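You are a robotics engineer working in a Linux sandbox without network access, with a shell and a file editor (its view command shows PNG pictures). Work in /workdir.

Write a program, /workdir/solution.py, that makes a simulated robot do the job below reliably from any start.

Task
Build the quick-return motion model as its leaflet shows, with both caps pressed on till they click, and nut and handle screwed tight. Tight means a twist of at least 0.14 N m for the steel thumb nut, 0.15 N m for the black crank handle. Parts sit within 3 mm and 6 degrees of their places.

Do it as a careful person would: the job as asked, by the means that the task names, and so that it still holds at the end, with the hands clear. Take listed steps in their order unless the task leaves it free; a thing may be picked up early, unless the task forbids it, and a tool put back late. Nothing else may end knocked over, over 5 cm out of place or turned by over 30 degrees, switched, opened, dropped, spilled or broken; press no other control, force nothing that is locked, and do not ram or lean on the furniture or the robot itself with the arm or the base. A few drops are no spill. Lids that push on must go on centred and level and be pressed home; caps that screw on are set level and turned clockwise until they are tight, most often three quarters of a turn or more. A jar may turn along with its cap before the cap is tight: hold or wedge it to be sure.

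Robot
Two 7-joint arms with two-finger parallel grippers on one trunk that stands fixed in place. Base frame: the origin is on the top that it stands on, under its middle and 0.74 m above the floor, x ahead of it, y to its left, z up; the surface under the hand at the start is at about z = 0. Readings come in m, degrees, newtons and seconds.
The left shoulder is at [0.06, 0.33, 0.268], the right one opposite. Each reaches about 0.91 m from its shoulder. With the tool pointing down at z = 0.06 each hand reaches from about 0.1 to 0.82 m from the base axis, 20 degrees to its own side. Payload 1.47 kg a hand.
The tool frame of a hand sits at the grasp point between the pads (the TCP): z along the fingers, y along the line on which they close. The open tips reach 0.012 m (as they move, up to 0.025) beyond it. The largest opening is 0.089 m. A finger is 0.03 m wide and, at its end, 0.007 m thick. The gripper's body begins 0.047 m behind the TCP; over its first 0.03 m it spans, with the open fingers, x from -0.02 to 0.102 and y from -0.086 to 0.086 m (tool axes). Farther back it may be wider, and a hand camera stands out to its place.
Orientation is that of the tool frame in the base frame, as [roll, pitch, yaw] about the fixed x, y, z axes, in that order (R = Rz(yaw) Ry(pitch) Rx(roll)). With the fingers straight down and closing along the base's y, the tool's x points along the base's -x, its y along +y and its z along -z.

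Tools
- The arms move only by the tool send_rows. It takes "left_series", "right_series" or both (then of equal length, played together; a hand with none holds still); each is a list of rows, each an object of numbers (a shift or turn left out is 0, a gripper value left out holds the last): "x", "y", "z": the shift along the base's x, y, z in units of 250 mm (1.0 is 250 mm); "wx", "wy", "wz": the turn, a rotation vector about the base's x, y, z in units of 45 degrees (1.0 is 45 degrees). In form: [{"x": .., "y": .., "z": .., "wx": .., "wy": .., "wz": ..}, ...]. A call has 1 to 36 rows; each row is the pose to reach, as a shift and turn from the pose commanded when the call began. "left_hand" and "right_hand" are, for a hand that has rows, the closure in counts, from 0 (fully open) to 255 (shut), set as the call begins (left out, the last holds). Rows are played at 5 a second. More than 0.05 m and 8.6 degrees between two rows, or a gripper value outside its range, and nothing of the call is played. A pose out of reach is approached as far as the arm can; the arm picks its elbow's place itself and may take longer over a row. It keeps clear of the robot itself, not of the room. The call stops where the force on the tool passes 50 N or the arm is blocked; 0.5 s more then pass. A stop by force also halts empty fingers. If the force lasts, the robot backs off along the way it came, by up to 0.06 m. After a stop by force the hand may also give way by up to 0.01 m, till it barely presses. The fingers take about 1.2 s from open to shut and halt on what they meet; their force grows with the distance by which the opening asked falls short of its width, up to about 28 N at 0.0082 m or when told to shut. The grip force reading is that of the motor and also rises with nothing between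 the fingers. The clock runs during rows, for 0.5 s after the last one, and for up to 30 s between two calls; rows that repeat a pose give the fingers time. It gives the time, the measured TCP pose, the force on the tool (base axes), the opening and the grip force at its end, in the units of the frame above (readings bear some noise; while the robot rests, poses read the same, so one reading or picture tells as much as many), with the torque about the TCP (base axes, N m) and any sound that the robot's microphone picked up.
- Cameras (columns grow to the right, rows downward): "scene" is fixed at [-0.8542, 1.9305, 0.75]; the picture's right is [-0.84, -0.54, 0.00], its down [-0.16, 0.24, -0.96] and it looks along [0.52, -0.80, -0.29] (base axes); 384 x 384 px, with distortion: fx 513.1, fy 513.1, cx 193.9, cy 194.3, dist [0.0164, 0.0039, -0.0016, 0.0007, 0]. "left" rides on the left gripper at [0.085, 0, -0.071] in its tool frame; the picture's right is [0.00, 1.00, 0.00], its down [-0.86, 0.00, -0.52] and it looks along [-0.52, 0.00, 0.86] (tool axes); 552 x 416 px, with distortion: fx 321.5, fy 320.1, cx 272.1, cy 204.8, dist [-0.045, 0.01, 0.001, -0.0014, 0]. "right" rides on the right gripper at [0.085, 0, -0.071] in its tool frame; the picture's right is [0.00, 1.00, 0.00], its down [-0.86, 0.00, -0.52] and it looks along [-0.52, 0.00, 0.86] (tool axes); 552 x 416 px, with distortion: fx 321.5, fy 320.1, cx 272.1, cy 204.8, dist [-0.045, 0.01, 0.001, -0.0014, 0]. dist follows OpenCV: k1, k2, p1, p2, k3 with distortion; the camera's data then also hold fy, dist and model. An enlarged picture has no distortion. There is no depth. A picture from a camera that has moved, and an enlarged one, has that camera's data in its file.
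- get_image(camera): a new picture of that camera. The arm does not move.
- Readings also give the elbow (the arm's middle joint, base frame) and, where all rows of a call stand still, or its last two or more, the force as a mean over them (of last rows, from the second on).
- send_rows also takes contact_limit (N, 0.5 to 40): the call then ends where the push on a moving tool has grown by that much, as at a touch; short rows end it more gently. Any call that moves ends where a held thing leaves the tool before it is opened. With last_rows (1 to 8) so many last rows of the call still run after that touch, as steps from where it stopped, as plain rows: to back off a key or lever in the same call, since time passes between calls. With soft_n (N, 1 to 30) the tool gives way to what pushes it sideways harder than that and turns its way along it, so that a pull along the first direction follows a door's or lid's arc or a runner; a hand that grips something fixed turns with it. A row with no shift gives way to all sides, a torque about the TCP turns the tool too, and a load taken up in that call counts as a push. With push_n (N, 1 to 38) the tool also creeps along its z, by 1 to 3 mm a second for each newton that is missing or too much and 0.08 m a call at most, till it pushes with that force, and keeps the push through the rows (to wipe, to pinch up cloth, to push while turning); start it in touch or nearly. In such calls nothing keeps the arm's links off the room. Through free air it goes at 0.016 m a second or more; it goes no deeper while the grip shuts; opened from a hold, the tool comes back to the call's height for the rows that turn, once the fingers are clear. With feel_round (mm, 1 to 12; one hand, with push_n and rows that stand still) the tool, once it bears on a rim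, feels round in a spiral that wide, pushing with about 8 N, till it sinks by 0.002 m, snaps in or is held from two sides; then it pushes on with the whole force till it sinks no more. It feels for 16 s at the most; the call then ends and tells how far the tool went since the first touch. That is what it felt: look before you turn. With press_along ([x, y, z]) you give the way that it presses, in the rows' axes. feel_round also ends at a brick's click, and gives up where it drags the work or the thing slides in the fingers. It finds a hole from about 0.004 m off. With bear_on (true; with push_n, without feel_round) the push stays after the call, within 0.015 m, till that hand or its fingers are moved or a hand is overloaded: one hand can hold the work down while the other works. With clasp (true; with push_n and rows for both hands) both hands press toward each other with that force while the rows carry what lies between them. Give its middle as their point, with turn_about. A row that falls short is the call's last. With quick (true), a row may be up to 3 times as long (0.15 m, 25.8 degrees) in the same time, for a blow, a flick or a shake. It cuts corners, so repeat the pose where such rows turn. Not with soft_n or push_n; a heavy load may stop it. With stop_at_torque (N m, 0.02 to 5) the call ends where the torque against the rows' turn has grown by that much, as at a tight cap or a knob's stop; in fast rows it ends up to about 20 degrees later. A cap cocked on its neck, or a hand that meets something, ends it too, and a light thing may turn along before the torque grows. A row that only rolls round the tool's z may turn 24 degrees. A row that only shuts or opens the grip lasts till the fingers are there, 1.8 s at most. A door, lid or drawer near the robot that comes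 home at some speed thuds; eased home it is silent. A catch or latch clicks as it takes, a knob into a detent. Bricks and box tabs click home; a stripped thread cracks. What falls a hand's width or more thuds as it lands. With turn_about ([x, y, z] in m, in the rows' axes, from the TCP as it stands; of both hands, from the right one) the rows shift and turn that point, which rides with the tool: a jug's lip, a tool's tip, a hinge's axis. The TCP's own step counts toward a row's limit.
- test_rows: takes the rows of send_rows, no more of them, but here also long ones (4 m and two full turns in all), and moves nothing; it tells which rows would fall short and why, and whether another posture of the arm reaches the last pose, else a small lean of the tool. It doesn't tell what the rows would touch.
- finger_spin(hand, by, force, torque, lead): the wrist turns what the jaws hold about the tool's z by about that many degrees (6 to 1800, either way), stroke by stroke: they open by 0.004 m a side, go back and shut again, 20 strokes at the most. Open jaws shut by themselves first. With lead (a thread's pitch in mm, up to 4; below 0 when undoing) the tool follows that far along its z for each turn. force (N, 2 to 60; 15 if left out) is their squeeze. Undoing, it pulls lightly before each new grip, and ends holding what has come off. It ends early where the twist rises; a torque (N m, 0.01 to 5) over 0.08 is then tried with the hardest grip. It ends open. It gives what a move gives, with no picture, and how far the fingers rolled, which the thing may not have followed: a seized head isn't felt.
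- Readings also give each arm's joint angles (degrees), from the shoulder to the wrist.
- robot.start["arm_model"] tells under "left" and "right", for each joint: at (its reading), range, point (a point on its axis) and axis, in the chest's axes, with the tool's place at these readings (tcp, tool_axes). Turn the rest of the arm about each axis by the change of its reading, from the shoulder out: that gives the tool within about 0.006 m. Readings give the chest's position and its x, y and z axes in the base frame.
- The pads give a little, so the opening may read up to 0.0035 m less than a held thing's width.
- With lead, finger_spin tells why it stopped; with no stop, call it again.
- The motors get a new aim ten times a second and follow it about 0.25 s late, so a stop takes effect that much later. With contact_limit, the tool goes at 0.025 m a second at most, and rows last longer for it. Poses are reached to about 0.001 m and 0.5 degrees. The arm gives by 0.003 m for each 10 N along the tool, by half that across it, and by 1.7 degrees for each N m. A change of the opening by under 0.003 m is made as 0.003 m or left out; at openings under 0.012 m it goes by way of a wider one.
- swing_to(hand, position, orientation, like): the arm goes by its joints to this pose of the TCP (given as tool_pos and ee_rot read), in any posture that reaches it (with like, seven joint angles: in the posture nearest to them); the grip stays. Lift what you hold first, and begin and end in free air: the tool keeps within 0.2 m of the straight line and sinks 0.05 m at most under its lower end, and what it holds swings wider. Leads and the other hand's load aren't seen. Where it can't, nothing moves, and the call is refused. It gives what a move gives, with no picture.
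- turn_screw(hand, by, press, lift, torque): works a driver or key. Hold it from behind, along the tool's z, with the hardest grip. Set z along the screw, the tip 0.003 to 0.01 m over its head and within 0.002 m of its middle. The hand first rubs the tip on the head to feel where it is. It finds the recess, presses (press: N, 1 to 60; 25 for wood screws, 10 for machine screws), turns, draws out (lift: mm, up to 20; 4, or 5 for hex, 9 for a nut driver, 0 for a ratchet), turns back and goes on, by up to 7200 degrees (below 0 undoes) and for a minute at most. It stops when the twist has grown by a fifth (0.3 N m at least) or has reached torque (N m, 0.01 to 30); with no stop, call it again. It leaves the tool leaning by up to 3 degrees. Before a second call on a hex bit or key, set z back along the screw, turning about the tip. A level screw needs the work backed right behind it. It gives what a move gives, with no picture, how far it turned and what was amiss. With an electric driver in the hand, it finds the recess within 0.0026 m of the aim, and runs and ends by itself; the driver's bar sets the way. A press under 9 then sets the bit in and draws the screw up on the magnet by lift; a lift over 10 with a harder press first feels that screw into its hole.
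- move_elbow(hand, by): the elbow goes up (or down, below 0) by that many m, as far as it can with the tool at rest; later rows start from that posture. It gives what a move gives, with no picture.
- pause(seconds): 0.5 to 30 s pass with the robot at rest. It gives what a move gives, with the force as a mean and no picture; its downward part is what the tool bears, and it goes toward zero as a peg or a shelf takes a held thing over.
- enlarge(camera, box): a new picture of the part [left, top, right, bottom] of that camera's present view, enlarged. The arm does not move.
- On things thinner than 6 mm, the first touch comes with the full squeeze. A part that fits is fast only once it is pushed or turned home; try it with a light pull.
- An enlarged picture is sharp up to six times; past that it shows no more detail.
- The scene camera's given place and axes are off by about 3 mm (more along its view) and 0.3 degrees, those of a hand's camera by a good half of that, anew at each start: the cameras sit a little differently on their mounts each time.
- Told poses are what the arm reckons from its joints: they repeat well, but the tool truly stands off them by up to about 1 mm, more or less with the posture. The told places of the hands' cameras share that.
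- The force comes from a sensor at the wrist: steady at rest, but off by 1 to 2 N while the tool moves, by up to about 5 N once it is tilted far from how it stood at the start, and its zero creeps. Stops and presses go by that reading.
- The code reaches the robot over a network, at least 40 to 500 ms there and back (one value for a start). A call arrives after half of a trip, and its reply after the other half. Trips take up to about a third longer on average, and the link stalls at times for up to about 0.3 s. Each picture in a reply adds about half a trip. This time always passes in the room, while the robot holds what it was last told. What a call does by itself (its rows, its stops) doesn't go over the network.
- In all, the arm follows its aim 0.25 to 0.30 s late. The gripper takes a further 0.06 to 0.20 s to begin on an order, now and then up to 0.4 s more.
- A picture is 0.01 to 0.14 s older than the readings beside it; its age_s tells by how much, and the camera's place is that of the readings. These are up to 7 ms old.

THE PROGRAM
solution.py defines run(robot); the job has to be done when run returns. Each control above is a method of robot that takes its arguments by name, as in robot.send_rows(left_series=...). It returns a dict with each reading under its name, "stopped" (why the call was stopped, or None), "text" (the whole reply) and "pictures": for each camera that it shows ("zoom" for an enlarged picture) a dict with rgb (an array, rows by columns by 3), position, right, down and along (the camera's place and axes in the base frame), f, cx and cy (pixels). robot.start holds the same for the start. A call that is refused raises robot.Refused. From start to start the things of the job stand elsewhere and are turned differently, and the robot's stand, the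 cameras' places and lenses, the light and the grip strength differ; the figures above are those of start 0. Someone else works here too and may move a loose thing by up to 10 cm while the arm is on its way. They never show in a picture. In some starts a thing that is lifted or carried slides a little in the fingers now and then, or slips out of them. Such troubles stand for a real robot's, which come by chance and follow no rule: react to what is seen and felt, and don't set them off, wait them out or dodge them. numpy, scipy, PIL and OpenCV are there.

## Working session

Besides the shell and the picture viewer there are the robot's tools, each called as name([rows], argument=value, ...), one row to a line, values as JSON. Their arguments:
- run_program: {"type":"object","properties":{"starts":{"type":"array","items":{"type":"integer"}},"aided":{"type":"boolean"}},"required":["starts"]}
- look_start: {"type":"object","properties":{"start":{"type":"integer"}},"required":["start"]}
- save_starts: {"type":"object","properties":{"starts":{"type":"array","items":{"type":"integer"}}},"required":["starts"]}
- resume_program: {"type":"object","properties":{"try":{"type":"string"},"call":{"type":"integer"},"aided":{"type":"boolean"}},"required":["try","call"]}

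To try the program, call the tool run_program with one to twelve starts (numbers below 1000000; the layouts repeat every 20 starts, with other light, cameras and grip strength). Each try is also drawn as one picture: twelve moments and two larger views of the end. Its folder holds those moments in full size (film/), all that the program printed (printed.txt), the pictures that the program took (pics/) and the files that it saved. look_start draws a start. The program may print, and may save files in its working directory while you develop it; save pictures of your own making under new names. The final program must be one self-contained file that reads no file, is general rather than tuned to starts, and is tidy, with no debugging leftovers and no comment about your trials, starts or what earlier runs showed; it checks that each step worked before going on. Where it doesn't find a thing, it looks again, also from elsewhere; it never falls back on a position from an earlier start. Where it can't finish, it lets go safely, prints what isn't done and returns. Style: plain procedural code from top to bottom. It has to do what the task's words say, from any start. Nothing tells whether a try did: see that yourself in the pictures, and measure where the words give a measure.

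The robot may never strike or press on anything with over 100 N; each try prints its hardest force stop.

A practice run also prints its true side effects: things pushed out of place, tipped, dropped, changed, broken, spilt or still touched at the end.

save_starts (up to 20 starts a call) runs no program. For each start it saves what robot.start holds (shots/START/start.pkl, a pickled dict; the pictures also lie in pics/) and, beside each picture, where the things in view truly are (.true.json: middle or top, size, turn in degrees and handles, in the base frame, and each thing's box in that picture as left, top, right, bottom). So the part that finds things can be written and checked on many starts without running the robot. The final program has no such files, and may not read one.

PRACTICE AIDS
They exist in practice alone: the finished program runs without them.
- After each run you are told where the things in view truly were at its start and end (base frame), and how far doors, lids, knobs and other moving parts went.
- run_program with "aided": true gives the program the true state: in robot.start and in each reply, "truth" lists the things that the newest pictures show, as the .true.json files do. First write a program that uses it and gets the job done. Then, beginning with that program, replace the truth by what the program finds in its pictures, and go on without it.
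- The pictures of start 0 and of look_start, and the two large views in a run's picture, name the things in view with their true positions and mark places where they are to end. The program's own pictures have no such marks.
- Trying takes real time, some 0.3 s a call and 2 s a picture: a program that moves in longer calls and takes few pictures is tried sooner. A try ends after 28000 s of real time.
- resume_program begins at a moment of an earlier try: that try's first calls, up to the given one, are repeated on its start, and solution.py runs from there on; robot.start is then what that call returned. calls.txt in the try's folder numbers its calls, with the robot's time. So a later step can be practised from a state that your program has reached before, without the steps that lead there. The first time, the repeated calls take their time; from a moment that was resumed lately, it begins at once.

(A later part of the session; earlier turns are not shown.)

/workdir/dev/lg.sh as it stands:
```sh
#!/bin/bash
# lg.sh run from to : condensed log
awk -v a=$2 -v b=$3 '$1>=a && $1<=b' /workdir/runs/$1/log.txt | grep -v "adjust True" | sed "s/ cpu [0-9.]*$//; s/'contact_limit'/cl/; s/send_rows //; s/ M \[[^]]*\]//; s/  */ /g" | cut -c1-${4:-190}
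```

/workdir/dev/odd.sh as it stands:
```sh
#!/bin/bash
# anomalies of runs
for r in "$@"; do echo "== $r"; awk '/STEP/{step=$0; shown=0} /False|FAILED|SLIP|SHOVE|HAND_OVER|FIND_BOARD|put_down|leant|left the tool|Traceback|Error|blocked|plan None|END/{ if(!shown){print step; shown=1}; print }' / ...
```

run_program(starts=[103,105,100,102,104,106,109,110], aided=true)

```text
start 103: the program ran to its end; ended at 1292 s after 640 calls; force stops 0; side effects: none; picture: runs/046_start103/film.png
truly, at the start (base frame, m): motion board middle [0.292, 0.062, 0.028], turned 171.0 degrees; blue crank wheel middle [0.247, 0.284, 0.027], turned -176.0 degrees; orange timing pin middle [0.324, 0.248, 0.026], turned 38.0 degrees; yellow slotted arm middle [0.278, 0.448, 0.025], turned -146.0 degrees; brass slide block middle [0.343, 0.401, 0.013], turned 75.0 degrees; guide rail middle [0.282, -0.153, 0.015], turned -102.0 degrees; guide rail middle [0.424, -0.373, 0.015], turned -65.0 degrees; green ram middle [0.263, -0.273, 0.03], turned 166.0 degrees; black link middle [0.23, -0.324, 0.021], turned -12.0 degrees; curved red arrow middle [0.443, -0.238, 0.014], turned -176.0 degrees; double red arrow middle [0.26, -0.392, 0.012], turned -106.0 degrees; white push cap middle [0.438, 0.514, 0.01], turned -150.0 degrees; white push cap middle [0.409, 0.343, 0.015], turned -107.0 degrees; steel thumb nut middle [0.524, 0.307, 0.01], turned 76.0 degrees; black crank handle middle [0.528, 0.459, 0.015], turned 109.0 degrees; parts board middle [0.33, -0.266, 0.009], turned -102.0 degrees
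truly, at the end (base frame, m): motion board middle [0.292, 0.062, 0.028], turned 170.0 degrees; blue crank wheel middle [0.316, 0.025, 0.038], turned 170.0 degrees; orange timing pin middle [0.322, 0.058, 0.026], turned -19.0 degrees; yellow slotted arm middle [0.312, 0.003, 0.049], turned -177.0 degrees; brass slide block middle [0.312, 0.003, 0.042], turned 5.0 degrees; guide rail middle [0.234, 0.108, 0.023], turned -9.0 degrees; guide rail middle [0.196, 0.115, 0.023], turned -10.0 degrees; green ram middle [0.208, 0.072, 0.038], turned 171.0 degrees; black link middle [0.209, 0.035, 0.048], turned -89.0 degrees; curved red arrow middle [0.328, 0.081, 0.022], turned 171.0 degrees; double red arrow middle [0.163, 0.12, 0.022], turned -10.0 degrees; white push cap middle [0.208, 0.072, 0.058], turned 56.0 degrees; white push cap middle [0.21, -0.002, 0.058], turned -177.0 degrees; steel thumb nut middle [0.415, 0.009, 0.051], turned 95.0 degrees; black crank handle middle [0.312, 0.004, 0.058], turned 47.0 degrees; parts board middle [0.356, 0.375, 0.014], turned -90.0 degrees
The model is built: both caps clicked, and the nut and the handle are tight.

start 105: the program ran to its end; ended at 1332 s after 736 calls; force stops 0; side effects: none; picture: runs/046_start105/film.png
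truly, at the start (base frame, m): motion board middle [0.271, -0.044, 0.028], turned -89.0 degrees; blue crank wheel middle [0.282, 0.282, 0.027], turned -91.0 degrees; orange timing pin middle [0.513, 0.258, 0.026], turned -29.0 degrees; yellow slotted arm middle [0.269, 0.392, 0.025], turned 13.0 degrees; brass slide block middle [0.194, 0.253, 0.011], turned -42.0 degrees; guide rail middle [0.33, -0.29, 0.015], turned 157.0 degrees; guide rail middle [0.318, -0.395, 0.015], turned -94.0 degrees; green ram middle [0.437, -0.481, 0.03], turned -71.0 degrees; black link middle [0.235, -0.437, 0.021], turned -1.0 degrees; curved red arrow middle [0.208, -0.269, 0.014], turned -153.0 degrees; double red arrow middle [0.491, -0.351, 0.012], turned -148.0 degrees; white push cap middle [0.541, 0.316, 0.007], turned -179.0 degrees; white push cap middle [0.287, 0.152, 0.007], turned 6.0 degrees; steel thumb nut middle [0.375, 0.277, 0.015], turned 91.0 degrees; black crank handle middle [0.467, 0.359, 0.019], turned -98.0 degrees; motion model leaflet middle [0.619, -0.073, 0.133], turned -90.0 degrees
truly, at the end (base frame, m): motion board middle [0.27, -0.044, 0.028], turned -89.0 degrees; blue crank wheel middle [0.302, -0.013, 0.038], turned -90.0 degrees; orange timing pin middle [0.269, -0.014, 0.026], turned -32.0 degrees; yellow slotted arm middle [0.324, -0.013, 0.049], turned -76.0 degrees; brass slide block middle [0.324, -0.013, 0.042], turned -166.0 degrees; guide rail middle [0.237, -0.148, 0.023], turned 91.0 degrees; guide rail middle [0.236, -0.109, 0.023], turned -89.0 degrees; green ram middle [0.276, -0.127, 0.038], turned -89.0 degrees; black link middle [0.312, -0.12, 0.048], turned 12.0 degrees; curved red arrow middle [0.245, -0.011, 0.022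], turned -88.0 degrees; double red arrow middle [0.237, -0.18, 0.022], turned 91.0 degrees; white push cap middle [0.276, -0.127, 0.058], turned 153.0 degrees; white push cap middle [0.348, -0.112, 0.058], turned -23.0 degrees; steel thumb nut middle [0.299, 0.087, 0.051], turned -122.0 degrees; black crank handle middle [0.324, -0.013, 0.058], turned -167.0 degrees; parts board middle [0.356, 0.319, 0.014], turned -88.0 degrees
The model is built: both caps clicked, and the nut and the handle are tight.

start 100: the program ran to its end; ended at 1216 s after 605 calls; force stops 0; side effects: none; picture: runs/046_start100/film.png
truly, at the start (base frame, m): motion board middle [0.297, 0.051, 0.028], turned -91.0 degrees; blue crank wheel middle [0.306, 0.329, 0.027], turned -13.0 degrees; orange timing pin middle [0.239, 0.41, 0.026], turned 116.0 degrees; yellow slotted arm middle [0.41, 0.437, 0.025], turned 11.0 degrees; brass slide block middle [0.298, 0.51, 0.01], turned 171.0 degrees; guide rail middle [0.331, -0.186, 0.015], turned -112.0 degrees; guide rail middle [0.459, -0.255, 0.015], turned 125.0 degrees; green ram middle [0.216, -0.174, 0.03], turned -95.0 degrees; black link middle [0.227, -0.348, 0.021], turned -7.0 degrees; curved red arrow middle [0.428, -0.394, 0.014], turned 91.0 degrees; double red arrow middle [0.334, -0.339, 0.014], turned -43.0 degrees; white push cap middle [0.422, 0.231, 0.008], turned -5.0 degrees; white push cap middle [0.319, 0.57, 0.007], turned -173.0 degrees; steel thumb nut middle [0.454, 0.275, 0.015], turned 52.0 degrees; black crank handle middle [0.434, 0.33, 0.019], turned -109.0 degrees; parts board middle [0.34, 0.373, 0.014], turned -91.0 degrees
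truly, at the end (base frame, m): motion board middle [0.296, 0.051, 0.028], turned -90.0 degrees; blue crank wheel middle [0.328, 0.081, 0.038], turned -90.0 degrees; orange timing pin middle [0.295, 0.081, 0.026], turned 79.0 degrees; yellow slotted arm middle [0.351, 0.081, 0.048], turned -78.0 degrees; guide rail middle [0.26, -0.013, 0.023], turned -90.0 degrees; guide rail middle [0.259, -0.052, 0.023], turned 90.0 degrees; green ram middle [0.299, -0.033, 0.038], turned -91.0 degrees; black link middle [0.336, -0.026, 0.048], turned 11.0 degrees; curved red arrow middle [0.271, 0.084, 0.022], turned -90.0 degrees; double red arrow middle [0.259, -0.085, 0.022], turned -91.0 degrees; white push cap middle [0.372, -0.019, 0.058], turned 51.0 degrees; white push cap middle [0.299, -0.033, 0.058], turned 83.0 degrees; steel thumb nut middle [0.329, 0.181, 0.051], turned -166.0 degrees; black crank handle middle [0.35, 0.081, 0.058], turned -168.0 degrees; parts board middle [0.34, 0.373, 0.014], turned -91.0 degrees; parts board middle [0.322, -0.281, 0.009], turned -97.0 degrees
The model is built: both caps clicked, and the nut and the handle are tight.

start 102: the program ran to its end; ended at 1143 s after 642 calls; force stops 0; side effects: none; picture: runs/046_start102/film.png
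truly, at the start (base frame, m): motion board middle [0.263, -0.013, 0.028], turned -178.0 degrees; blue crank wheel middle [0.264, 0.263, 0.027], turned -90.0 degrees; orange timing pin middle [0.296, 0.418, 0.026], turned 128.0 degrees; yellow slotted arm middle [0.363, 0.408, 0.02], turned 86.0 degrees; brass slide block middle [0.273, 0.182, 0.005], turned -178.0 degrees; guide rail middle [0.256, -0.27, 0.015], turned -97.0 degrees; guide rail middle [0.397, -0.187, 0.015], turned 61.0 degrees; green ram middle [0.373, -0.398, 0.03], turned 44.0 degrees; black link middle [0.256, -0.382, 0.021], turned 5.0 degrees; curved red arrow middle [0.417, -0.279, 0.014], turned 33.0 degrees; double red arrow middle [0.475, -0.396, 0.014], turned -150.0 degrees; white push cap middle [0.332, 0.47, 0.008], turned 2.0 degrees; white push cap middle [0.478, 0.198, 0.015], turned -150.0 degrees; steel thumb nut middle [0.226, 0.356, 0.015], turned -150.0 degrees; black crank handle middle [0.476, 0.406, 0.019], turned -73.0 degrees; parts board middle [0.334, -0.297, 0.009], turned -85.0 degrees
truly, at the end (base frame, m): motion board middle [0.263, -0.014, 0.028], turned -178.0 degrees; blue crank wheel middle [0.294, -0.044, 0.038], turned -178.0 degrees; orange timing pin middle [0.293, -0.011, 0.026], turned 35.0 degrees; yellow slotted arm middle [0.296, -0.066, 0.049], turned -165.0 degrees; brass slide block middle [0.295, -0.067, 0.042], turned -163.0 degrees; guide rail middle [0.158, 0.018, 0.023], turned -178.0 degrees; guide rail middle [0.197, 0.02, 0.023], turned -178.0 degrees; green ram middle [0.18, -0.02, 0.038], turned -177.0 degrees; black link middle [0.188, -0.056, 0.048], turned 103.0 degrees; curved red arrow middle [0.295, 0.012, 0.022], turned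 -177.0 degrees; double red arrow middle [0.126, 0.017, 0.022], turned 2.0 degrees; white push cap middle [0.18, -0.02, 0.058], turned -18.0 degrees; white push cap middle [0.196, -0.092, 0.058], turned -97.0 degrees; steel thumb nut middle [0.394, -0.04, 0.051], turned 165.0 degrees; black crank handle middle [0.295, -0.066, 0.058], turned -152.0 degrees; parts board middle [0.356, 0.325, 0.014], turned -90.0 degrees
The model is built: both caps clicked, and the nut and the handle are tight.

start 104: the program ran to its end; ended at 1470 s after 694 calls; force stops 0; side effects: none; picture: runs/046_start104/film.png
truly, at the start (base frame, m): motion board middle [0.323, -0.036, 0.028], turned -88.0 degrees; blue crank wheel middle [0.19, 0.212, 0.026], turned -122.0 degrees; orange timing pin middle [0.414, 0.269, 0.026], turned -156.0 degrees; yellow slotted arm middle [0.317, 0.374, 0.026], turned 36.0 degrees; brass slide block middle [0.458, 0.178, 0.013], turned -11.0 degrees; guide rail middle [0.488, -0.456, 0.015], turned -6.0 degrees; guide rail middle [0.266, -0.401, 0.015], turned -91.0 degrees; green ram middle [0.297, -0.238, 0.03], turned -21.0 degrees; black link middle [0.253, -0.434, 0.021], turned -2.0 degrees; curved red arrow middle [0.379, -0.351, 0.014], turned 100.0 degrees; double red arrow middle [0.305, -0.496, 0.012], turned -108.0 degrees; white push cap middle [0.495, 0.168, 0.015], turned -124.0 degrees; white push cap middle [0.286, 0.167, 0.015], turned 116.0 degrees; steel thumb nut middle [0.347, 0.228, 0.015], turned 163.0 degrees; black crank handle middle [0.467, 0.352, 0.019], turned -49.0 degrees; parts board middle [0.356, 0.275, 0.014], turned -90.0 degrees
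truly, at the end (base frame, m): motion board middle [0.323, -0.036, 0.028], turned -88.0 degrees; blue crank wheel middle [0.354, -0.005, 0.038], turned -88.0 degrees; orange timing pin middle [0.321, -0.006, 0.026], turned -167.0 degrees; yellow slotted arm middle [0.376, -0.004, 0.049], turned -76.0 degrees; brass slide block middle [0.376, -0.004, 0.042], turned -74.0 degrees; guide rail middle [0.291, -0.141, 0.023], turned 92.0 degrees; guide rail middle [0.289, -0.101, 0.023], turned -88.0 degrees; green ram middle [0.329, -0.12, 0.038], turned -88.0 degrees; black link middle [0.366, -0.112, 0.048], turned 13.0 degrees; curved red arrow middle [0.297, -0.004, 0.022], turned -89.0 degrees; double red arrow middle [0.291, -0.173, 0.022], turned -88.0 degrees; white push cap middle [0.329, -0.12, 0.058], turned 128.0 degrees; white push cap middle [0.402, -0.103, 0.058], turned 93.0 degrees; steel thumb nut middle [0.351, 0.095, 0.051], turned 127.0 degrees; black crank handle middle [0.376, -0.005, 0.058], turned -100.0 degrees; parts board middle [0.341, -0.36, 0.009], turned -92.0 degrees
The model is built: both caps clicked, and the nut and the handle are tight.

start 106: the program ran to its end; ended at 1116 s after 673 calls; force stops 0; side effects: none; picture: runs/046_start106/film.png
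truly, at the start (base frame, m): motion board middle [0.326, -0.194, 0.028], turned -94.0 degrees; blue crank wheel middle [0.185, 0.075, 0.026], turned -57.0 degrees; orange timing pin middle [0.525, 0.114, 0.018], turned 64.0 degrees; yellow slotted arm middle [0.491, 0.215, 0.023], turned -16.0 degrees; brass slide block middle [0.296, 0.137, 0.013], turned 161.0 degrees; guide rail middle [0.291, -0.449, 0.015], turned -94.0 degrees; guide rail middle [0.351, -0.482, 0.015], turned 87.0 degrees; green ram middle [0.226, -0.501, 0.03], turned -170.0 degrees; black link middle [0.266, -0.626, 0.021], turned -4.0 degrees; curved red arrow middle [0.47, -0.541, 0.014], turned 92.0 degrees; double red arrow middle [0.187, -0.627, 0.013], turned 176.0 degrees; white push cap middle [0.237, 0.165, 0.015], turned 71.0 degrees; white push cap middle [0.321, 0.187, 0.015], turned -130.0 degrees; steel thumb nut middle [0.394, 0.082, 0.015], turned -173.0 degrees; black crank handle middle [0.352, 0.002, 0.019], turned 14.0 degrees; parts board middle [0.356, 0.125, 0.014], turned -90.0 degrees
truly, at the end (base frame, m): motion board middle [0.327, -0.193, 0.028], turned -94.0 degrees; blue crank wheel middle [0.361, -0.165, 0.038], turned -96.0 degrees; orange timing pin middle [0.328, -0.162, 0.026], turned 75.0 degrees; yellow slotted arm middle [0.383, -0.166, 0.048], turned -82.0 degrees; brass slide block middle [0.383, -0.167, 0.042], turned 99.0 degrees; guide rail middle [0.287, -0.254, 0.023], turned -94.0 degrees; guide rail middle [0.284, -0.293, 0.023], turned 86.0 degrees; green ram middle [0.325, -0.277, 0.038], turned -94.0 degrees; black link middle [0.361, -0.272, 0.048], turned 7.0 degrees; curved red arrow middle [0.47, -0.541, 0.014], turned 92.0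 degrees; double red arrow middle [0.187, -0.627, 0.013], turned 176.0 degrees; white push cap middle [0.325, -0.277, 0.058], turned 8.0 degrees; white push cap middle [0.398, -0.268, 0.058], turned 176.0 degrees; steel thumb nut middle [0.368, -0.065, 0.051], turned 161.0 degrees; black crank handle middle [0.383, -0.167, 0.058], turned -30.0 degrees; motion model leaflet middle [0.626, -0.19, 0.133], turned -90.0 degrees
Not fitted: thumb nut, double arrow, curved arrow

start 109: the program ran to its end; ended at 1339 s after 628 calls; force stops 0; side effects: none; picture: runs/046_start109/film.png
truly, at the start (base frame, m): motion board middle [0.311, -0.19, 0.028], turned -90.0 degrees; blue crank wheel middle [0.191, 0.096, 0.027], turned 121.0 degrees; orange timing pin middle [0.404, 0.033, 0.026], turned 38.0 degrees; yellow slotted arm middle [0.38, 0.188, 0.02], turned -71.0 degrees; brass slide block middle [0.406, -0.004, 0.013], turned -75.0 degrees; guide rail middle [0.387, -0.641, 0.014], turned 162.0 degrees; guide rail middle [0.356, -0.401, 0.015], turned 63.0 degrees; curved red arrow middle [0.408, -0.507, 0.014], turned 39.0 degrees; double red arrow middle [0.497, -0.588, 0.014], turned 13.0 degrees; white push cap middle [0.497, 0.054, 0.015], turned -131.0 degrees; white push cap middle [0.475, 0.206, 0.015], turned 60.0 degrees; steel thumb nut middle [0.383, 0.069, 0.015], turned 15.0 degrees; black crank handle middle [0.515, 0.151, 0.019], turned 178.0 degrees; parts board middle [0.356, 0.125, 0.014], turned -90.0 degrees; parts board middle [0.356, -0.505, 0.009], turned -90.0 degrees; motion model leaflet middle [0.628, -0.201, 0.133], turned -90.0 degrees
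truly, at the end (base frame, m): motion board middle [0.31, -0.189, 0.028], turned -90.0 degrees; blue crank wheel middle [0.342, -0.159, 0.038], turned -90.0 degrees; orange timing pin middle [0.309, -0.159, 0.026], turned -9.0 degrees; yellow slotted arm middle [0.364, -0.159, 0.049], turned -77.0 degrees; brass slide block middle [0.364, -0.159, 0.042], turned -165.0 degrees; guide rail middle [0.275, -0.293, 0.023], turned -90.0 degrees; guide rail middle [0.275, -0.254, 0.023], turned 91.0 degrees; green ram middle [0.314, -0.273, 0.038], turned -91.0 degrees; black link middle [0.351, -0.266, 0.048], turned 11.0 degrees; curved red arrow middle [0.285, -0.157, 0.022], turned -89.0 degrees; double red arrow middle [0.275, -0.325, 0.022], turned 90.0 degrees; white push cap middle [0.314, -0.273, 0.058], turned -160.0 degrees; white push cap middle [0.388, -0.259, 0.058], turned 30.0 degrees; steel thumb nut middle [0.341, -0.059, 0.051], turned -160.0 degrees; black crank handle middle [0.364, -0.159, 0.058], turned 126.0 degrees; motion model leaflet middle [0.628, -0.201, 0.133], turned -90.0 degrees
The model is built: both caps clicked, and the nut and the handle are tight.

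start 110: the program ran to its end; ended at 1476 s after 635 calls; force stops 0; side effects: none; picture: runs/046_start110/film.png
truly, at the start (base frame, m): motion board middle [0.245, -0.111, 0.028], turned 0.0 degrees; blue crank wheel middle [0.228, 0.209, 0.027], turned -38.0 degrees; orange timing pin middle [0.349, 0.282, 0.026], turned 86.0 degrees; yellow slotted arm middle [0.514, 0.269, 0.022], turned -3.0 degrees; brass slide block middle [0.528, 0.216, 0.01], turned -85.0 degrees; guide rail middle [0.495, -0.481, 0.015], turned -90.0 degrees; curved red arrow middle [0.512, -0.399, 0.014], turned -15.0 degrees; double red arrow middle [0.369, -0.403, 0.014], turned -96.0 degrees; white push cap middle [0.346, 0.227, 0.015], turned 114.0 degrees; steel thumb nut middle [0.366, 0.121, 0.015], turned -101.0 degrees; black crank handle middle [0.295, 0.106, 0.019], turned -46.0 degrees; parts board middle [0.356, 0.175, 0.014], turned -90.0 degrees; parts board middle [0.356, -0.455, 0.009], turned -90.0 degrees; motion model leaflet middle [0.626, -0.14, 0.133], turned -90.0 degrees
truly, at the end (base frame, m): motion board middle [0.245, -0.112, 0.028], turned 0.0 degrees; blue crank wheel middle [0.215, -0.08, 0.038], turned 0.0 degrees; orange timing pin middle [0.215, -0.113, 0.026], turned 34.0 degrees; yellow slotted arm middle [0.214, -0.058, 0.049], turned 13.0 degrees; brass slide block middle [0.215, -0.058, 0.042], turned -77.0 degrees; guide rail middle [0.349, -0.147, 0.023], turned -180.0 degrees; guide rail middle [0.31, -0.147, 0.023], turned 0.0 degrees; green ram middle [0.33, -0.109, 0.038], turned 0.0 degrees; black link middle [0.322, -0.073, 0.048], turned 102.0 degrees; curved red arrow middle [0.213, -0.137,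 0.022], turned 1.0 degrees; double red arrow middle [0.382, -0.146, 0.022], turned 0.0 degrees; white push cap middle [0.33, -0.109, 0.058], turned -23.0 degrees; white push cap middle [0.315, -0.036, 0.058], turned 79.0 degrees; steel thumb nut middle [0.115, -0.081, 0.051], turned -97.0 degrees; black crank handle middle [0.215, -0.058, 0.058], turned -89.0 degrees; parts board middle [0.356, -0.455, 0.009], turned -90.0 degrees
The model is built: both caps clicked, and the nut and the handle are tight.
```

```bash
cd /workdir && N=14 dev/odd.sh 046_start{103,105,100,102,104,109,110}; awk '/STEP thumb nut/{p=1} p' runs/046_start106/log.txt | grep -v adjust | cut -c1-230 | head -70
```

```text
== 046_start103
 376 567 STEP push cap 0
 402 615 TRAVEL FAILED left [408.2 342.8 116.1] -> [210.4 -2.3 107.9] lean 0 yaw -70
   (x3)
 495 859 STEP thumb nut 0
 499 864 plan None
 509 896 SHOVE True
 532 940 put_down True [ 341.7 -181.9 90. ] lean 15
 535 947 TRAVEL FAILED right [ 399.4 -449.4 390.1] -> [ 303.7 -194. 128.9] lean 21 yaw -6
 603 1238 STEP curved arrow 0
 638 1292 END real 2101 cpu 157 rss 481
== 046_start105
 167 229 STEP slide block 0
 189 277 put_down True [420.8 -17.9 78. ] lean 30
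 219 323 STEP guide rail 0
 255 369 TRAVEL FAILED right [ 235.6 -109.1 122.8] -> [ 211.7 -180. 89.2] lean 0 yaw 1
 432 634 STEP push cap 1
 457 678 put_down True [453.2 6.5 67.1] lean 50
 475 716 TRAVEL FAILED right [444.9 -49.6 316.8] -> [441.7 -57.8 70.9] lean 65 yaw 97
 476 719 TRAVEL FAILED right [ 444.6 -158.6 386.6] -> [441.7 -57.8 70.9] lean 65 yaw 97
 483 733 put_down True [436.8 -52.3 80.7] lean 0
 498 764 TRAVEL FAILED right [436.5 -52.5 137.9] -> [ 364.3 -306.9 77.6] lean 65 yaw 67
 500 768 TRAVEL FAILED right [436.8 -52.6 316.6] -> [ 371.6 -307.9 77.6] lean 65 yaw 97
 509 792 put_down True [ 402.3 -338.5 60.1] lean 65
 574 965 STEP thumb nut 0
 580 974 grip False w 88.8/21.4
== 046_start100
 190 303 STEP guide rail 0
 191 307 TRAVEL FAILED right [ 370.3 -150.5 260.2] -> [ 283.5 -183.1 127.9] lean 21 yaw -2
 268 405 STEP ram 0
 273 415 TRAVEL FAILED right [ 209.2 -152.9 215.9] -> [ 216.1 -174. 91.6] lean 0 yaw -5
 273 415 grip False w 88.8/26.0
 353 543 STEP push cap 0
 376 590 put_down True [428.2 61.2 79.5] lean 20
 567 1158 STEP curved arrow 0
 601 1216 END real 1959 cpu 130 rss 454
== 046_start102
 406 556 STEP push cap 1
 422 582 TRAVEL FAILED left [331.1 477.6 136.8] -> [ 356.5 -223.4 78. ] lean 65 yaw -1
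 429 596 put_down True [ 369.9 -214.7 88.5] lean 0
 452 636 put_down True [ 359.6 -277.2 61.2] lean 65
 517 800 STEP thumb nut 0
 539 845 put_down True [ 378.6 -238.7 91. ] lean 15
 604 1096 STEP curved arrow 0
 638 1143 END real 1906 cpu 144 rss 396
== 046_start104
 126 223 STEP slotted arm 0
 168 289 seated False e0.32 d [0. 0. 0.] truth vs seat err [-3. -0.6 -0.2] tilt 0/13
 214 364 STEP slide block 0
 220 377 grip False w 88.9/20.0
 224 382 inspect slide block False [458.9 178.4 12.6] s0.01 err [ -5.1 -56.6 -0.4] tilt 0/0
 473 833 STEP push cap 1
 489 863 . swing_to {'hand': 'left'} | stopped (left hand): the held thing left the tool {} at [401.8 -15.4 111.7] F [-5.6, -4.6, 
 490 865 CLEAR_AFTER_SLIP None
 495 874 inspect push cap False [402. -16.1 22.6] s0.01 err [-48. -69.1 14.6] tilt 1/86
 524 934 put_down True [428.2 157.2 82.2] lean 35
 657 1400 STEP curved arrow 0
 692 1470 END real 2180 cpu 157 rss 448
== 046_start109
 220 364 STEP guide rail 0
 237 394 grip False w 88.9/12.0
 243 401 inspect guide rail False [ 355.5 -400.6 14.9] s0.00 err [44.5 25.4 -0.1] tilt 0/0
 596 1278 STEP curved arrow 0
 628 1339 END real 2104 cpu 134 rss 491
== 046_start110
 177 311 STEP slide block 0
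 200 362 put_down True [433. -82.1 74.6] lean 35
 341 626 STEP link 0
 383 709 TRAVEL FAILED right [319.3 -55.6 134.1] -> [319.3 -55.6 109.1] lean 15 yaw 102
   (x2)
 386 743 TRAVEL FAILED right [344. -50.8 108.8] -> [280.2 -89.1 109.1] lean 15 yaw 102
   (x22)
 388 776 STEP push cap 0
 396 794 grip False w 88.7/16.0
 400 801 inspect push cap False [346.3 226.8 15.1] s0.00 err [88.3 14.8 0.1] tilt 0/0
 598 1408 STEP curved arrow 0
 631 1476 END real 2923 cpu 745 rss 459
 484  720 STEP thumb nut 0
 488  725  inspect thumb nut True [394.   81.3  14. ] s0.63 err [-0.  -0.7 -1. ] tilt 0/0 cpu 1.6
 488  725  plan left cost 0.29 open +18 pitch 0 lean 0 yaw -30 at [0. 0. 2.] cpu 0.1
 494  736   advance left 0.1 F [-0.2 -0.3  0.5] off [-0.15, 0.13]
 495  737  grip True w 21.6/21.4
 498  741   load e0.68 d [0.01, 0.01, -0.41] [-0.  0. -0.] err [ 0.1 -0.6 -0.2] tilt 0/0 cpu 0.2
 503  746   seat True board e0.65 d[-0.1 -0.4  0. ] cpu 0.1
 505  747   load e0.69 d [-0.02, 0.0, 0.04] [ 0.  0. -0.] err [ 0.1 -0.1 -0.1] tilt 0/0 cpu 0.2
 507  751    . send_rows {'contact_limit': 5} | row 11 (left hand): TOUCH {} at [365.6 -66.6  77.8] F [0.1, 0.0, 0.7] M [0.03, 0.03, 0.0] w 21.6 rot [-180.0, 0.0, -48.5] 
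 507  751   advance left 8.0 F [0.1 0.  0.7] off [-0.05, -0.1]
 507  751   slide_on True short 0 height 6.0 goal z 71.8 err [-0.2 -0.7 -5.9] tilt 0/0
 508  814    . finger_spin {'hand': 'left', 'by': 1800, 'force': 25, 'torque': 0.22, 'lead': 1.0} |  {'fingers rolled': '1100.0', 'strokes': '7'} at [365.3 -67.3  74.8] F [-0.2, -0.4, 0.3] M [0.06, -0.02, -0.01] w 33.7 rot [179.6,
 508  814       ['fingers rolled: 1100.0', 'strokes: 7']
 509  875    . finger_spin {'hand': 'left', 'by': 1800, 'force': 25, 'torque': 0.22, 'lead': 1.0} |  {'fingers rolled': '900.0', 'strokes': '6'} at [364.7 -66.3  72.9] F [-0.1, -0.3, 0.2] M [0.06, 0.0, -0.01] w 32.8 rot [-179.7, 1
 509  875       ['fingers rolled: 900.0', 'strokes: 6']
 510  921    . finger_spin {'hand': 'left', 'by': 1800, 'force': 25, 'torque': 0.22, 'lead': 1.0} | the arm has no room for the strokes {'fingers rolled': '240.0', 'strokes': '7'} at [367.  -63.   73.2] F [0.1, -0.5, 0.6] M [0.01,
 510  921       ['fingers rolled: 240.0', 'strokes: 7', 'stopped: the arm has no room for the strokes']
 510  921   screw_on False sank 4.6
 518  934  inspect thumb nut False [365.7 -66.7  57.1] s0.04 err [-2.3 -1.7  6.1] tilt 0/0 cpu 5.7
 529  950  inspect thumb nut False [ 402.4 -283.2   28.4] s0.02 err [  34.4 -218.2  -22.6] tilt 40/0 cpu 5.6
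 533  960  inspect thumb nut False [ 398.8 -285.2   16.4] s0.05 err [  30.8 -220.2  -34.6] tilt 0/0 cpu 5.5
 537  969  inspect thumb nut False [ 398.8 -272.3   42.6] s0.09 err [  30.8 -207.3   -8.4] tilt 8/0 cpu 5.3
 541  978  inspect thumb nut False [257.  -73.   40.6] s0.09 err [-111.    -8.   -10.4] tilt 90/0 cpu 5.4
 573 1006  inspect thumb nut False [ 384.7 -167.    58.8] s0.16 err [  16.7 -102.     7.8] tilt 10/0 cpu 5.2
 577 1014  inspect thumb nut False [ 381.2 -153.3   39.3] s0.05 err [ 13.2 -88.3 -11.7] tilt 90/0 cpu 5.3
 581 1023  inspect thumb nut False [ 383.8 -145.2   14.3] s0.04 err [ 15.8 -80.2 -36.7] tilt 3/0 cpu 4.8
 585 1031  inspect thumb nut False [ 383.  -146.9   27.8] s0.03 err [ 15.  -81.9 -23.2] tilt 79/0 cpu 4.8
 659 1081  inspect thumb nut False [ 389.  -254.8   13. ] s0.02 err [  21.  -189.8  -38. ] tilt 0/0 cpu 4.7
 663 1089  inspect thumb nut False [ 407.  -213.2   44.7] s0.06 err [  39.  -148.2   -6.3] tilt 90/0 cpu 4.6
 667 1098  inspect thumb nut False [ 393.5 -258.5   31.8] s0.01 err [  25.5 -193.5  -19.2] tilt 70/0 cpu 5.1
 671 1108  inspect thumb nut False [ 401.7 -268.2   57.2] s0.18 err [  33.7 -203.2    6.2] tilt 0/0 cpu 4.7
 671 1108  LOCATE False
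 671 1108 FAILED thumb nut
 673 1116 END real 1970 cpu 207 rss 451
```

```bash
cd /workdir && grep "finger_spin" runs/046_start106/log.txt | cut -c1-420; cat src/55_stock.py | sed -n 110,260p; cat src/50_look.py
```

```text
 476  690    . finger_spin {'hand': 'right', 'by': 1800, 'force': 25, 'torque': 0.22, 'lead': 1.0} |  {'fingers rolled': '1050.0', 'strokes': '7'} at [ 380.7 -168.7   73.6] F [0.2, 0.0, 0.3] M [0.0, 0.03, -0.01] w 38.4 rot [-179.6, 0.6, -123.5] 
 477  713    . finger_spin {'hand': 'right', 'by': 1800, 'force': 25, 'torque': 0.22, 'lead': 1.0} | the twist at the wrist rose to the torque asked for {'fingers rolled': '31.0', 'strokes': '2'} at [ 381.6 -169.    73.4] F [0.4, 0.0, 0.3] M [0.01, 0.05, -0.02] w 38.4 rot [179.2, -0.1, 73.1] 
 508  814    . finger_spin {'hand': 'left', 'by': 1800, 'force': 25, 'torque': 0.22, 'lead': 1.0} |  {'fingers rolled': '1100.0', 'strokes': '7'} at [365.3 -67.3  74.8] F [-0.2, -0.4, 0.3] M [0.06, -0.02, -0.01] w 33.7 rot [179.6, 0.5, 111.4] 
 509  875    . finger_spin {'hand': 'left', 'by': 1800, 'force': 25, 'torque': 0.22, 'lead': 1.0} |  {'fingers rolled': '900.0', 'strokes': '6'} at [364.7 -66.3  72.9] F [-0.1, -0.3, 0.2] M [0.06, 0.0, -0.01] w 32.8 rot [-179.7, 1.2, 110.8] 
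 510  921    . finger_spin {'hand': 'left', 'by': 1800, 'force': 25, 'torque': 0.22, 'lead': 1.0} | the arm has no room for the strokes {'fingers rolled': '240.0', 'strokes': '7'} at [367.  -63.   73.2] F [0.1, -0.5, 0.6] M [0.01, 0.0, -0.02] w 21.3 rot [-179.8, 1.3, 85.7] 

    for least in (0.45, 0.38):
        for kind, parts in itertools.groupby([thing for thing in cell.things if thing.pose is None], lambda thing: thing.kind):
            for thing, lead in zip(parts, leads(cell, kind, views, region)):
                if min(lead.fit.score, support(kind.model, lead.pose, views).score) > least:
                    thing.pose = lead.pose
                    explain(views, thing)
    for thing in cell.things:
        if thing.pose is None and not follow_leads(cell, thing, views, region):
            locate(cell, thing)
    return True


def leads(cell, kind, views, region):
    """The likeliest poses of such a thing, each at another place; the model and places tried in vain count for less."""
    def promise(lead):
        doubts = sum(np.linalg.norm((middle_of(lead) - spot)[:2]) < 20 for spot in cell.dead_ends[kind.name])
        return lead.fit.score * 0.7 ** (doubts + over_model(standing(cell), middle_of(lead)[None])[0])

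    found = []
    for lead in sorted(candidates(standing(cell), kind, views, region, 8), key=promise, reverse=True):
        if lead.fit.score > 0.12 and all(np.linalg.norm(middle_of(lead) - middle_of(other)) > 12 for other in found):
            found.append(lead)
    return found


def in_sight(thing, views):
    points = place(thing.pose, thing.kind.cloud[::20])
    return [view for view in views if sample(view.free, project(view, points)[0]).mean() > 0.1]


def account_for_others(cell, sought, views):
    """Fits the other known things to the views, and takes those that are borne out off the search."""
    for thing in standing(cell):
        near = in_sight(thing, views) if thing is not sought else []
        if near and not thing.kind.fixed and not thing.placed:
            frame = refine(thing.kind.model, thing.pose, near, (3, 1.5, 0.7), prior=belief(thing.pose, (3, 3, 2), (3, 3, 5)))
            if support(thing.kind.model, frame, near).score < SURE:
                continue
            thing.pose = frame
        if near and (not thing.placed or thing.kind.model.colour == sought.kind.model.colour):
            explain(near, thing)


def share_in_view(hand, tool, points):
    """The share of the points that the camera sees past the fingers and the held part."""
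    points = place(inverse(tool), points)
    pixels = project(whole_view(hand, np.eye(4)), points)[0]
    rays = (points + np.linspace(0, 0.7, 20)[:, None, None] * (hand.mount[:3, 3] - points)).reshape(-1, 3)
    gaps = box_gaps(hand_boxes(round(hand.width))[:8], rays)
    if hand.load is not None:
        gaps = np.minimum(gaps, box_gaps(hand.load.kind.model.bounds[None], place(inverse(hand.in_hand), rays)))
    return ((gaps.reshape(20, -1).min(0) > 2) & (pixels > 8).all(1) & (pixels < PICTURE - 8).all(1)).mean()


def two_views(cell, options, points, margin, detail):
    """Pictures of the points from two sides, taken from the best of the options: rows of (merit, hand, tool pose)."""
    centre, views = points.mean(0), []
    around = surroundings(standing(cell), centre)
    while options and len(views) < 2:
        _, hand, stop = options.pop(int(np.argmax([option[0] for option in options])))
        if is_free(around, hand, shifted(stop, -6 * Z), 4) and travel(cell, hand, stop):
            views.append(look(cell, hand, points, margin, detail))
            spreads = [angle_between(camera_of(other, tool)[:3, 3] - centre, views[-1].camera[:3, 3] - centre)
                       for _, other, tool in options]
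            options = [(merit + min(spread, 30) / 40 - 0.3 * (other is not hand), other, tool)
                       for spread, (merit, other, tool) in zip(spreads, options) if spread > 12]
    return views


def close_views(cell, points, margin, detail):
    """Pictures of the points from above and from a slant."""
    centre, options = (points.min(0) + points.max(0)) / 2, []
    for hand, yaw, slant, distance in itertools.product(cell.hands, range(-150, 151, 30), (2, 18, 34), (210, 280)):
        away = centre - hand.points[0]
        if np.linalg.norm(away) < 850:
            for aim in (8, 24):
                stop = viewpoint(centre, heading(away) + yaw, slant, distance, aim)
                options.append((2 * share_in_view(hand, stop, points[::1 + len(points) // 16]) - (hand.load is not None)
                                - abs(yaw) / 400 - slant / 200 - distance / 300 - aim / 100 - np.linalg.norm(away) / 1000,
                                hand, stop))
    return two_views(cell, options, points, margin, detail)


def recognise(cell, thing, views):
    """The best fit of the part near its expected place; a small one that fits badly is tried leaning to all sides."""
    kind, things, centre = thing.kind, standing(cell), middle_of(thing)
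    found = candidates(things, kind, views, lambda points: np.linalg.norm((points - centre)[:, :2], axis=1) < 34, 6)
    best = best_of(found + [fitted(things, kind, thing.pose, views[0], views, 20)])
    for shift in (5, 2) if kind.model.radius < 25 else ():
        leans = itertools.product([turn(Z, angle) for angle in range(0, 360, 45) if best.fit.score < 0.45], kind.rests)
        frames = [pose(middle_of(best), side) @ pose(-shift * X, turn(Y, 35) @ rest) @ pose(-kind.model.centre)
                  for side, rest in leans]
        best = best_of([best] + [scored(things, kind, frame, views, 20) for frame in frames])
    return best


def inspect(cell, thing):
    """Looks closely at the place where the part is thought to be, and again if it lies otherwise; tells if it is there."""
    for _ in range(3):
        centre, views = middle_of(thing), close_views(cell, place(thing.pose, thing.kind.cloud[::10]), 32, 3.5)
        if not views:
            return False
        account_for_others(cell, thing, views)
        best = recognise(cell, thing, views)
        gain = np.mean([fit.edges for fit in fits_apart(thing.kind, best.pose, views)]) / max(best.fit.edges, 0.1)
        if best.fit.score * max(gain, 1) < SURE:
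            return False
        thing.pose = best_twin(thing.kind, best.pose, views)
        if np.linalg.norm(middle_of(thing) - centre) < 12:
            break
    sunk = -height_over_floor(standing(cell), thing.kind, thing.pose)
    if 0.5 < sunk < 3:
        thing.pose = shifted(thing.pose, (sunk - 0.5) * Z)
    return True


def follow_leads(cell, thing, views, region):
    """Inspects the places where the views suggest that the part is; tells whether it was at one of them."""
    for lead in leads(cell, thing.kind, views, region)[:4]:
        thing.pose = lead.pose
        if inspect(cell, thing):
            explain(views, thing)
            return True
        cell.dead_ends[thing.kind.name].append(middle_of(lead))
    thing.pose = None
    return False


def locate(cell, thing):
    """Measures where a loose part is; looks ever more widely if it isn't where it was last seen."""
    last = thing.pose
    if last is not None and inspect(cell, thing):
        return True
    x, y = (380, cell.middle) if last is None else place(last, thing.kind.model.centre)[:2]
    for spots in ([(np.clip(x + 30, 270, 480), y, 0)],
                  [(380, cell.middle + y, 0) for y in (-400, -140, 140, 400)],
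                  [(x, cell.middle + y, yaw) for x, yaw in ((290, 30), (500, -30)) for y in (-420, -210, 0, 250, 520)]):
        views, thing.pose = overviews(cell, spots), None
        account_for_others(cell, thing, views)
        if follow_leads(cell, thing, views, functools.partial(on_table, cell)):
            return True
    return False


# ---------------------------------------------------------------- taking pictures

PICTURE = np.array([552.0, 416.0])
FINGER_FRAME = pose(axes=np.c_[X, -Z, Y])


def camera_of(hand, tool):
    """The pose of the hand's camera when the tool has the given pose."""
    return tool @ hand.mount


@functools.cache
def finger_model(width):
    """The ends of the fingers, with their outline only, in the frame FINGER_FRAME of the tool."""
    bodies, tip = [], finger_tip(width)
    for side in (1, -1):
        for breadth, short, radius, inner, outer in ((29.4, 1.45, 2.8, 0, 1.93), (32, 0.3, 4, 1.93, 6.83)):
            low, high = sorted(side * (width / 2 + depth) for depth in (inner, outer))
            bodies.append(solid(rectangle(breadth, 40, radius), [(0, low), (0, high)], "black", (0, 20 + short - tip)))
    model = shape(bodies, 1.0)
    model.length[model.edge[:, 1] > 24 - tip] = 0
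    model.crease[:] = False
    return model


def blank_out(view, points, grow):
    """Marks the outline of a convex thing as not showing the scene."""
    pixels, depth = project(view, points)
    if (depth > 20).sum() > 2:
        hull = cv2.convexHull(np.clip(pixels[depth > 20], -2e4, 2e4).astype(np.int32))
        cv2.fillConvexPoly(view.free, hull, 0)
        cv2.polylines(view.free, [hull], True, 0, int(2 * grow * view.focal / np.median(depth[depth > 20])) + 1)


def blank_out_robot(cell, hand, view):
    """Marks what the arms, the hands and the mast hide."""
    ring = np.c_[arc((0, 0), 1, 0, 330, 12), np.zeros(12)]
    for box in hand_boxes(round(hand.width))[:8]:
        blank_out(view, place(hand.tool, box_corners(box)), 1.0)
    if hand.load is not None:
        for body in hand.load.kind.model.bodies:
            rings = [np.c_[body.at + body.corners + grow * body.mitre, np.full(len(body.corners), z)]
                     for grow, z in body.profile]
            blank_out(view, place(hand.tool @ hand.in_hand, np.vstack(rings)), 1.5)
    for arm in cell.hands:
        foot = arm.points[0] * (1, 1, 0)
        blank_out(view, np.vstack([foot + 64 * ring] + [foot + 55 * ring + z * Z for z in range(10, 280, 30)]), 1)
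    other = other_hand(cell, hand)
    for box in hand_boxes(round(other.width)):
        blank_out(view, place(other.tool, box_corners(box)), 4)
    blank_out(view, box_corners(np.array([(-110, -52, 0), (70, 52, 130)], float)), 1)


def enlargement(cell, hand, low, high):
    picture = cell.robot.enlarge(camera=hand.name, box=[*map(float, low), *map(float, high)])["pictures"]["zoom"]
    return make_view(picture["rgb"], camera_of(hand, hand.tool), picture["f"], (picture["cx"], picture["cy"]))


def whole_view(hand, tool):
    return make_view(np.zeros((416, 552), np.uint8), camera_of(hand, tool), hand.focal, hand.centre)


def joined(tiles):
    """Enlargements of one camera's view as one picture, with their exposures matched."""
    first, extent = tiles[0], np.round(tiles[0].centre - tiles[-1].centre).astype(int) + tiles[0].rgb.shape[1::-1]
    total, weight = np.zeros((*extent[::-1], 3), np.float32), np.zeros(extent[::-1], np.float32)
    for tile in tiles:
        ratio = first.focal / tile.focal
        shift = np.c_[ratio * np.eye(2), first.centre - ratio * tile.centre]
        fade = cv2.distanceTransform(np.pad(np.ones(tile.rgb.shape[:2], np.uint8), 1), cv2.DIST_L1, 3)[1:-1, 1:-1]
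        rgb = cv2.warpAffine(tile.rgb.astype(np.float32), shift, extent.tolist(), flags=cv2.INTER_CUBIC,
                             borderMode=cv2.BORDER_REPLICATE)
        fade = cv2.warpAffine(np.minimum(fade, 20), shift, extent.tolist())
        both = (fade > 2) & (weight > 2)
        if both.any():
            rgb *= np.median(total[both][:, 1] / weight[both] / (rgb[both][:, 1] + 0.5))
        total += rgb * fade[..., None]
        weight += fade
    rgb = total / np.maximum(weight, 1e-3)[..., None]
    return make_view(rgb * 128 / np.median(rgb[..., 1]), first.camera, first.focal, first.centre, np.uint8(weight > 0))


def photograph(cell, hand, points, margin, detail):
    """A picture of the points and a margin round them, with at least so many pixels to the millimetre."""
    pixels, depth = project(whole_view(hand, hand.tool), points)
    rim = margin * hand.focal / depth[:, None]
    low, high = np.clip((pixels - rim).min(0), 0, PICTURE - 20), np.clip((pixels + rim).max(0), 20, PICTURE)
    share = np.clip(min(((high - low) / PICTURE).max(), hand.focal / depth.mean() / detail), 1 / 6, 1)
    size, lap = PICTURE * share, 24 * share
    counts = np.maximum(np.ceil((high - low - lap) / (size - lap) - 0.12), 1).astype(int)
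    span = np.minimum(counts * (size - lap) + lap, PICTURE)
    low = np.clip((low + high - span) / 2, 0, PICTURE - span)
    spots = [np.linspace(first, first + extent, count) for first, extent, count in zip(low, span - size, counts)]
    view = joined([enlargement(cell, hand, corner, corner + size) for corner in np.array(list(itertools.product(*spots)))])
    view.rgb, view.distance = np.float16(view.rgb / hand.tint), depth.mean()
    view.free = cv2.erode(view.free, np.ones((7, 7)), borderValue=0)
    return view


def look(cell, hand, points, margin, detail):
    """A picture of points on the table."""
    view = photograph(cell, hand, points, margin, detail)
    blank_out_robot(cell, hand, view)
    return view


def calibrate(hand, view):
    """Learns from a picture of the table and the open fingers how the camera sits and what tint it has."""
    fingers, nominal = finger_model(OPEN), hand.mount
    own = make_view(view.rgb, nominal, view.focal, view.centre, view.free)
    seen = refine(fingers, FINGER_FRAME, [own], (6, 4, 2, 1), prior=belief(FINGER_FRAME, (5, 5, 5), (0.1, 0.1, 0.1)))
    seen = refine(fingers, seen, [own], (0.5, 0.3, 0.2), prior=belief(FINGER_FRAME, (3, 3, 3), (0.5, 0.5, 0.5)))
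    hand.mount = FINGER_FRAME @ inverse(seen) @ nominal
    colours = view.rgb[:len(view.rgb) * 3 // 5:8, ::8].reshape(-1, 3).astype(float) + 5
    warmth = colours[:, 0] / colours[:, 2]
    grey = colours[(warmth > np.percentile(warmth, 55)) & (warmth < np.percentile(warmth, 90))]
    hand.tint = np.median(grey / grey[:, 1:2], axis=0) / (1.02, 1.0, 0.97)
    view.rgb, view.camera, hand.calibrated = np.float16(view.rgb / hand.tint), camera_of(hand, hand.tool), True
```

```bash
cd /workdir && dev/lg.sh 046_start110 376 392 170 | awk '{k=$3 $4 $5 $6 $7; if(k==last){n++} else {if(n>1)print "   (x" n ")"; n=1; print}; last=k}' | head -50; ls runs/046_start106 | grep -i nut | head -20
```

```text
 377 697 advance left 1.6 F [-2.5 -0.7 2.2] off [0.06, -0.38]
 377 697 slide_on True short 0 height -0.4 goal z 67.6 err [0.1 1. 0.4] tilt 0/0
 383 709 TRAVEL FAILED right [319.3 -55.6 134.1] -> [319.3 -55.6 109.1] lean 15 yaw 102
   (x2)
 386 743 TRAVEL FAILED right [344. -50.8 108.8] -> [280.2 -89.1 109.1] lean 15 yaw 102
   (x22)
 388 776 true_pose e0.64 d [ 0.1 -0.7 -1.6] [-3.4 -0.2 -0.5] err [ 0.2 0.4 -0.2] tilt 3/4 arm [2]
 388 776 seated True e0.26 d [ 0.7 -1.3 0. ] truth vs seat err [0.1 1. 1.4] tilt 0/4
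 388 776 STEP push cap 0
k0488_insp_thumb_nut.pkl
k0498_load_thumb_nut.pkl
k0505_load_thumb_nut.pkl
k0518_insp_thumb_nut.pkl
k0529_insp_thumb_nut.pkl
k0533_insp_thumb_nut.pkl
k0537_insp_thumb_nut.pkl
k0541_insp_thumb_nut.pkl
k0573_insp_thumb_nut.pkl
k0577_insp_thumb_nut.pkl
k0581_insp_thumb_nut.pkl
k0585_insp_thumb_nut.pkl
k0659_insp_thumb_nut.pkl
k0663_insp_thumb_nut.pkl
k0667_insp_thumb_nut.pkl
k0671_insp_thumb_nut.pkl
s0488_insp_thumb_nut.jpg
s0498_load_thumb_nut.jpg
s0505_load_thumb_nut.jpg
s0518_insp_thumb_nut.jpg
```

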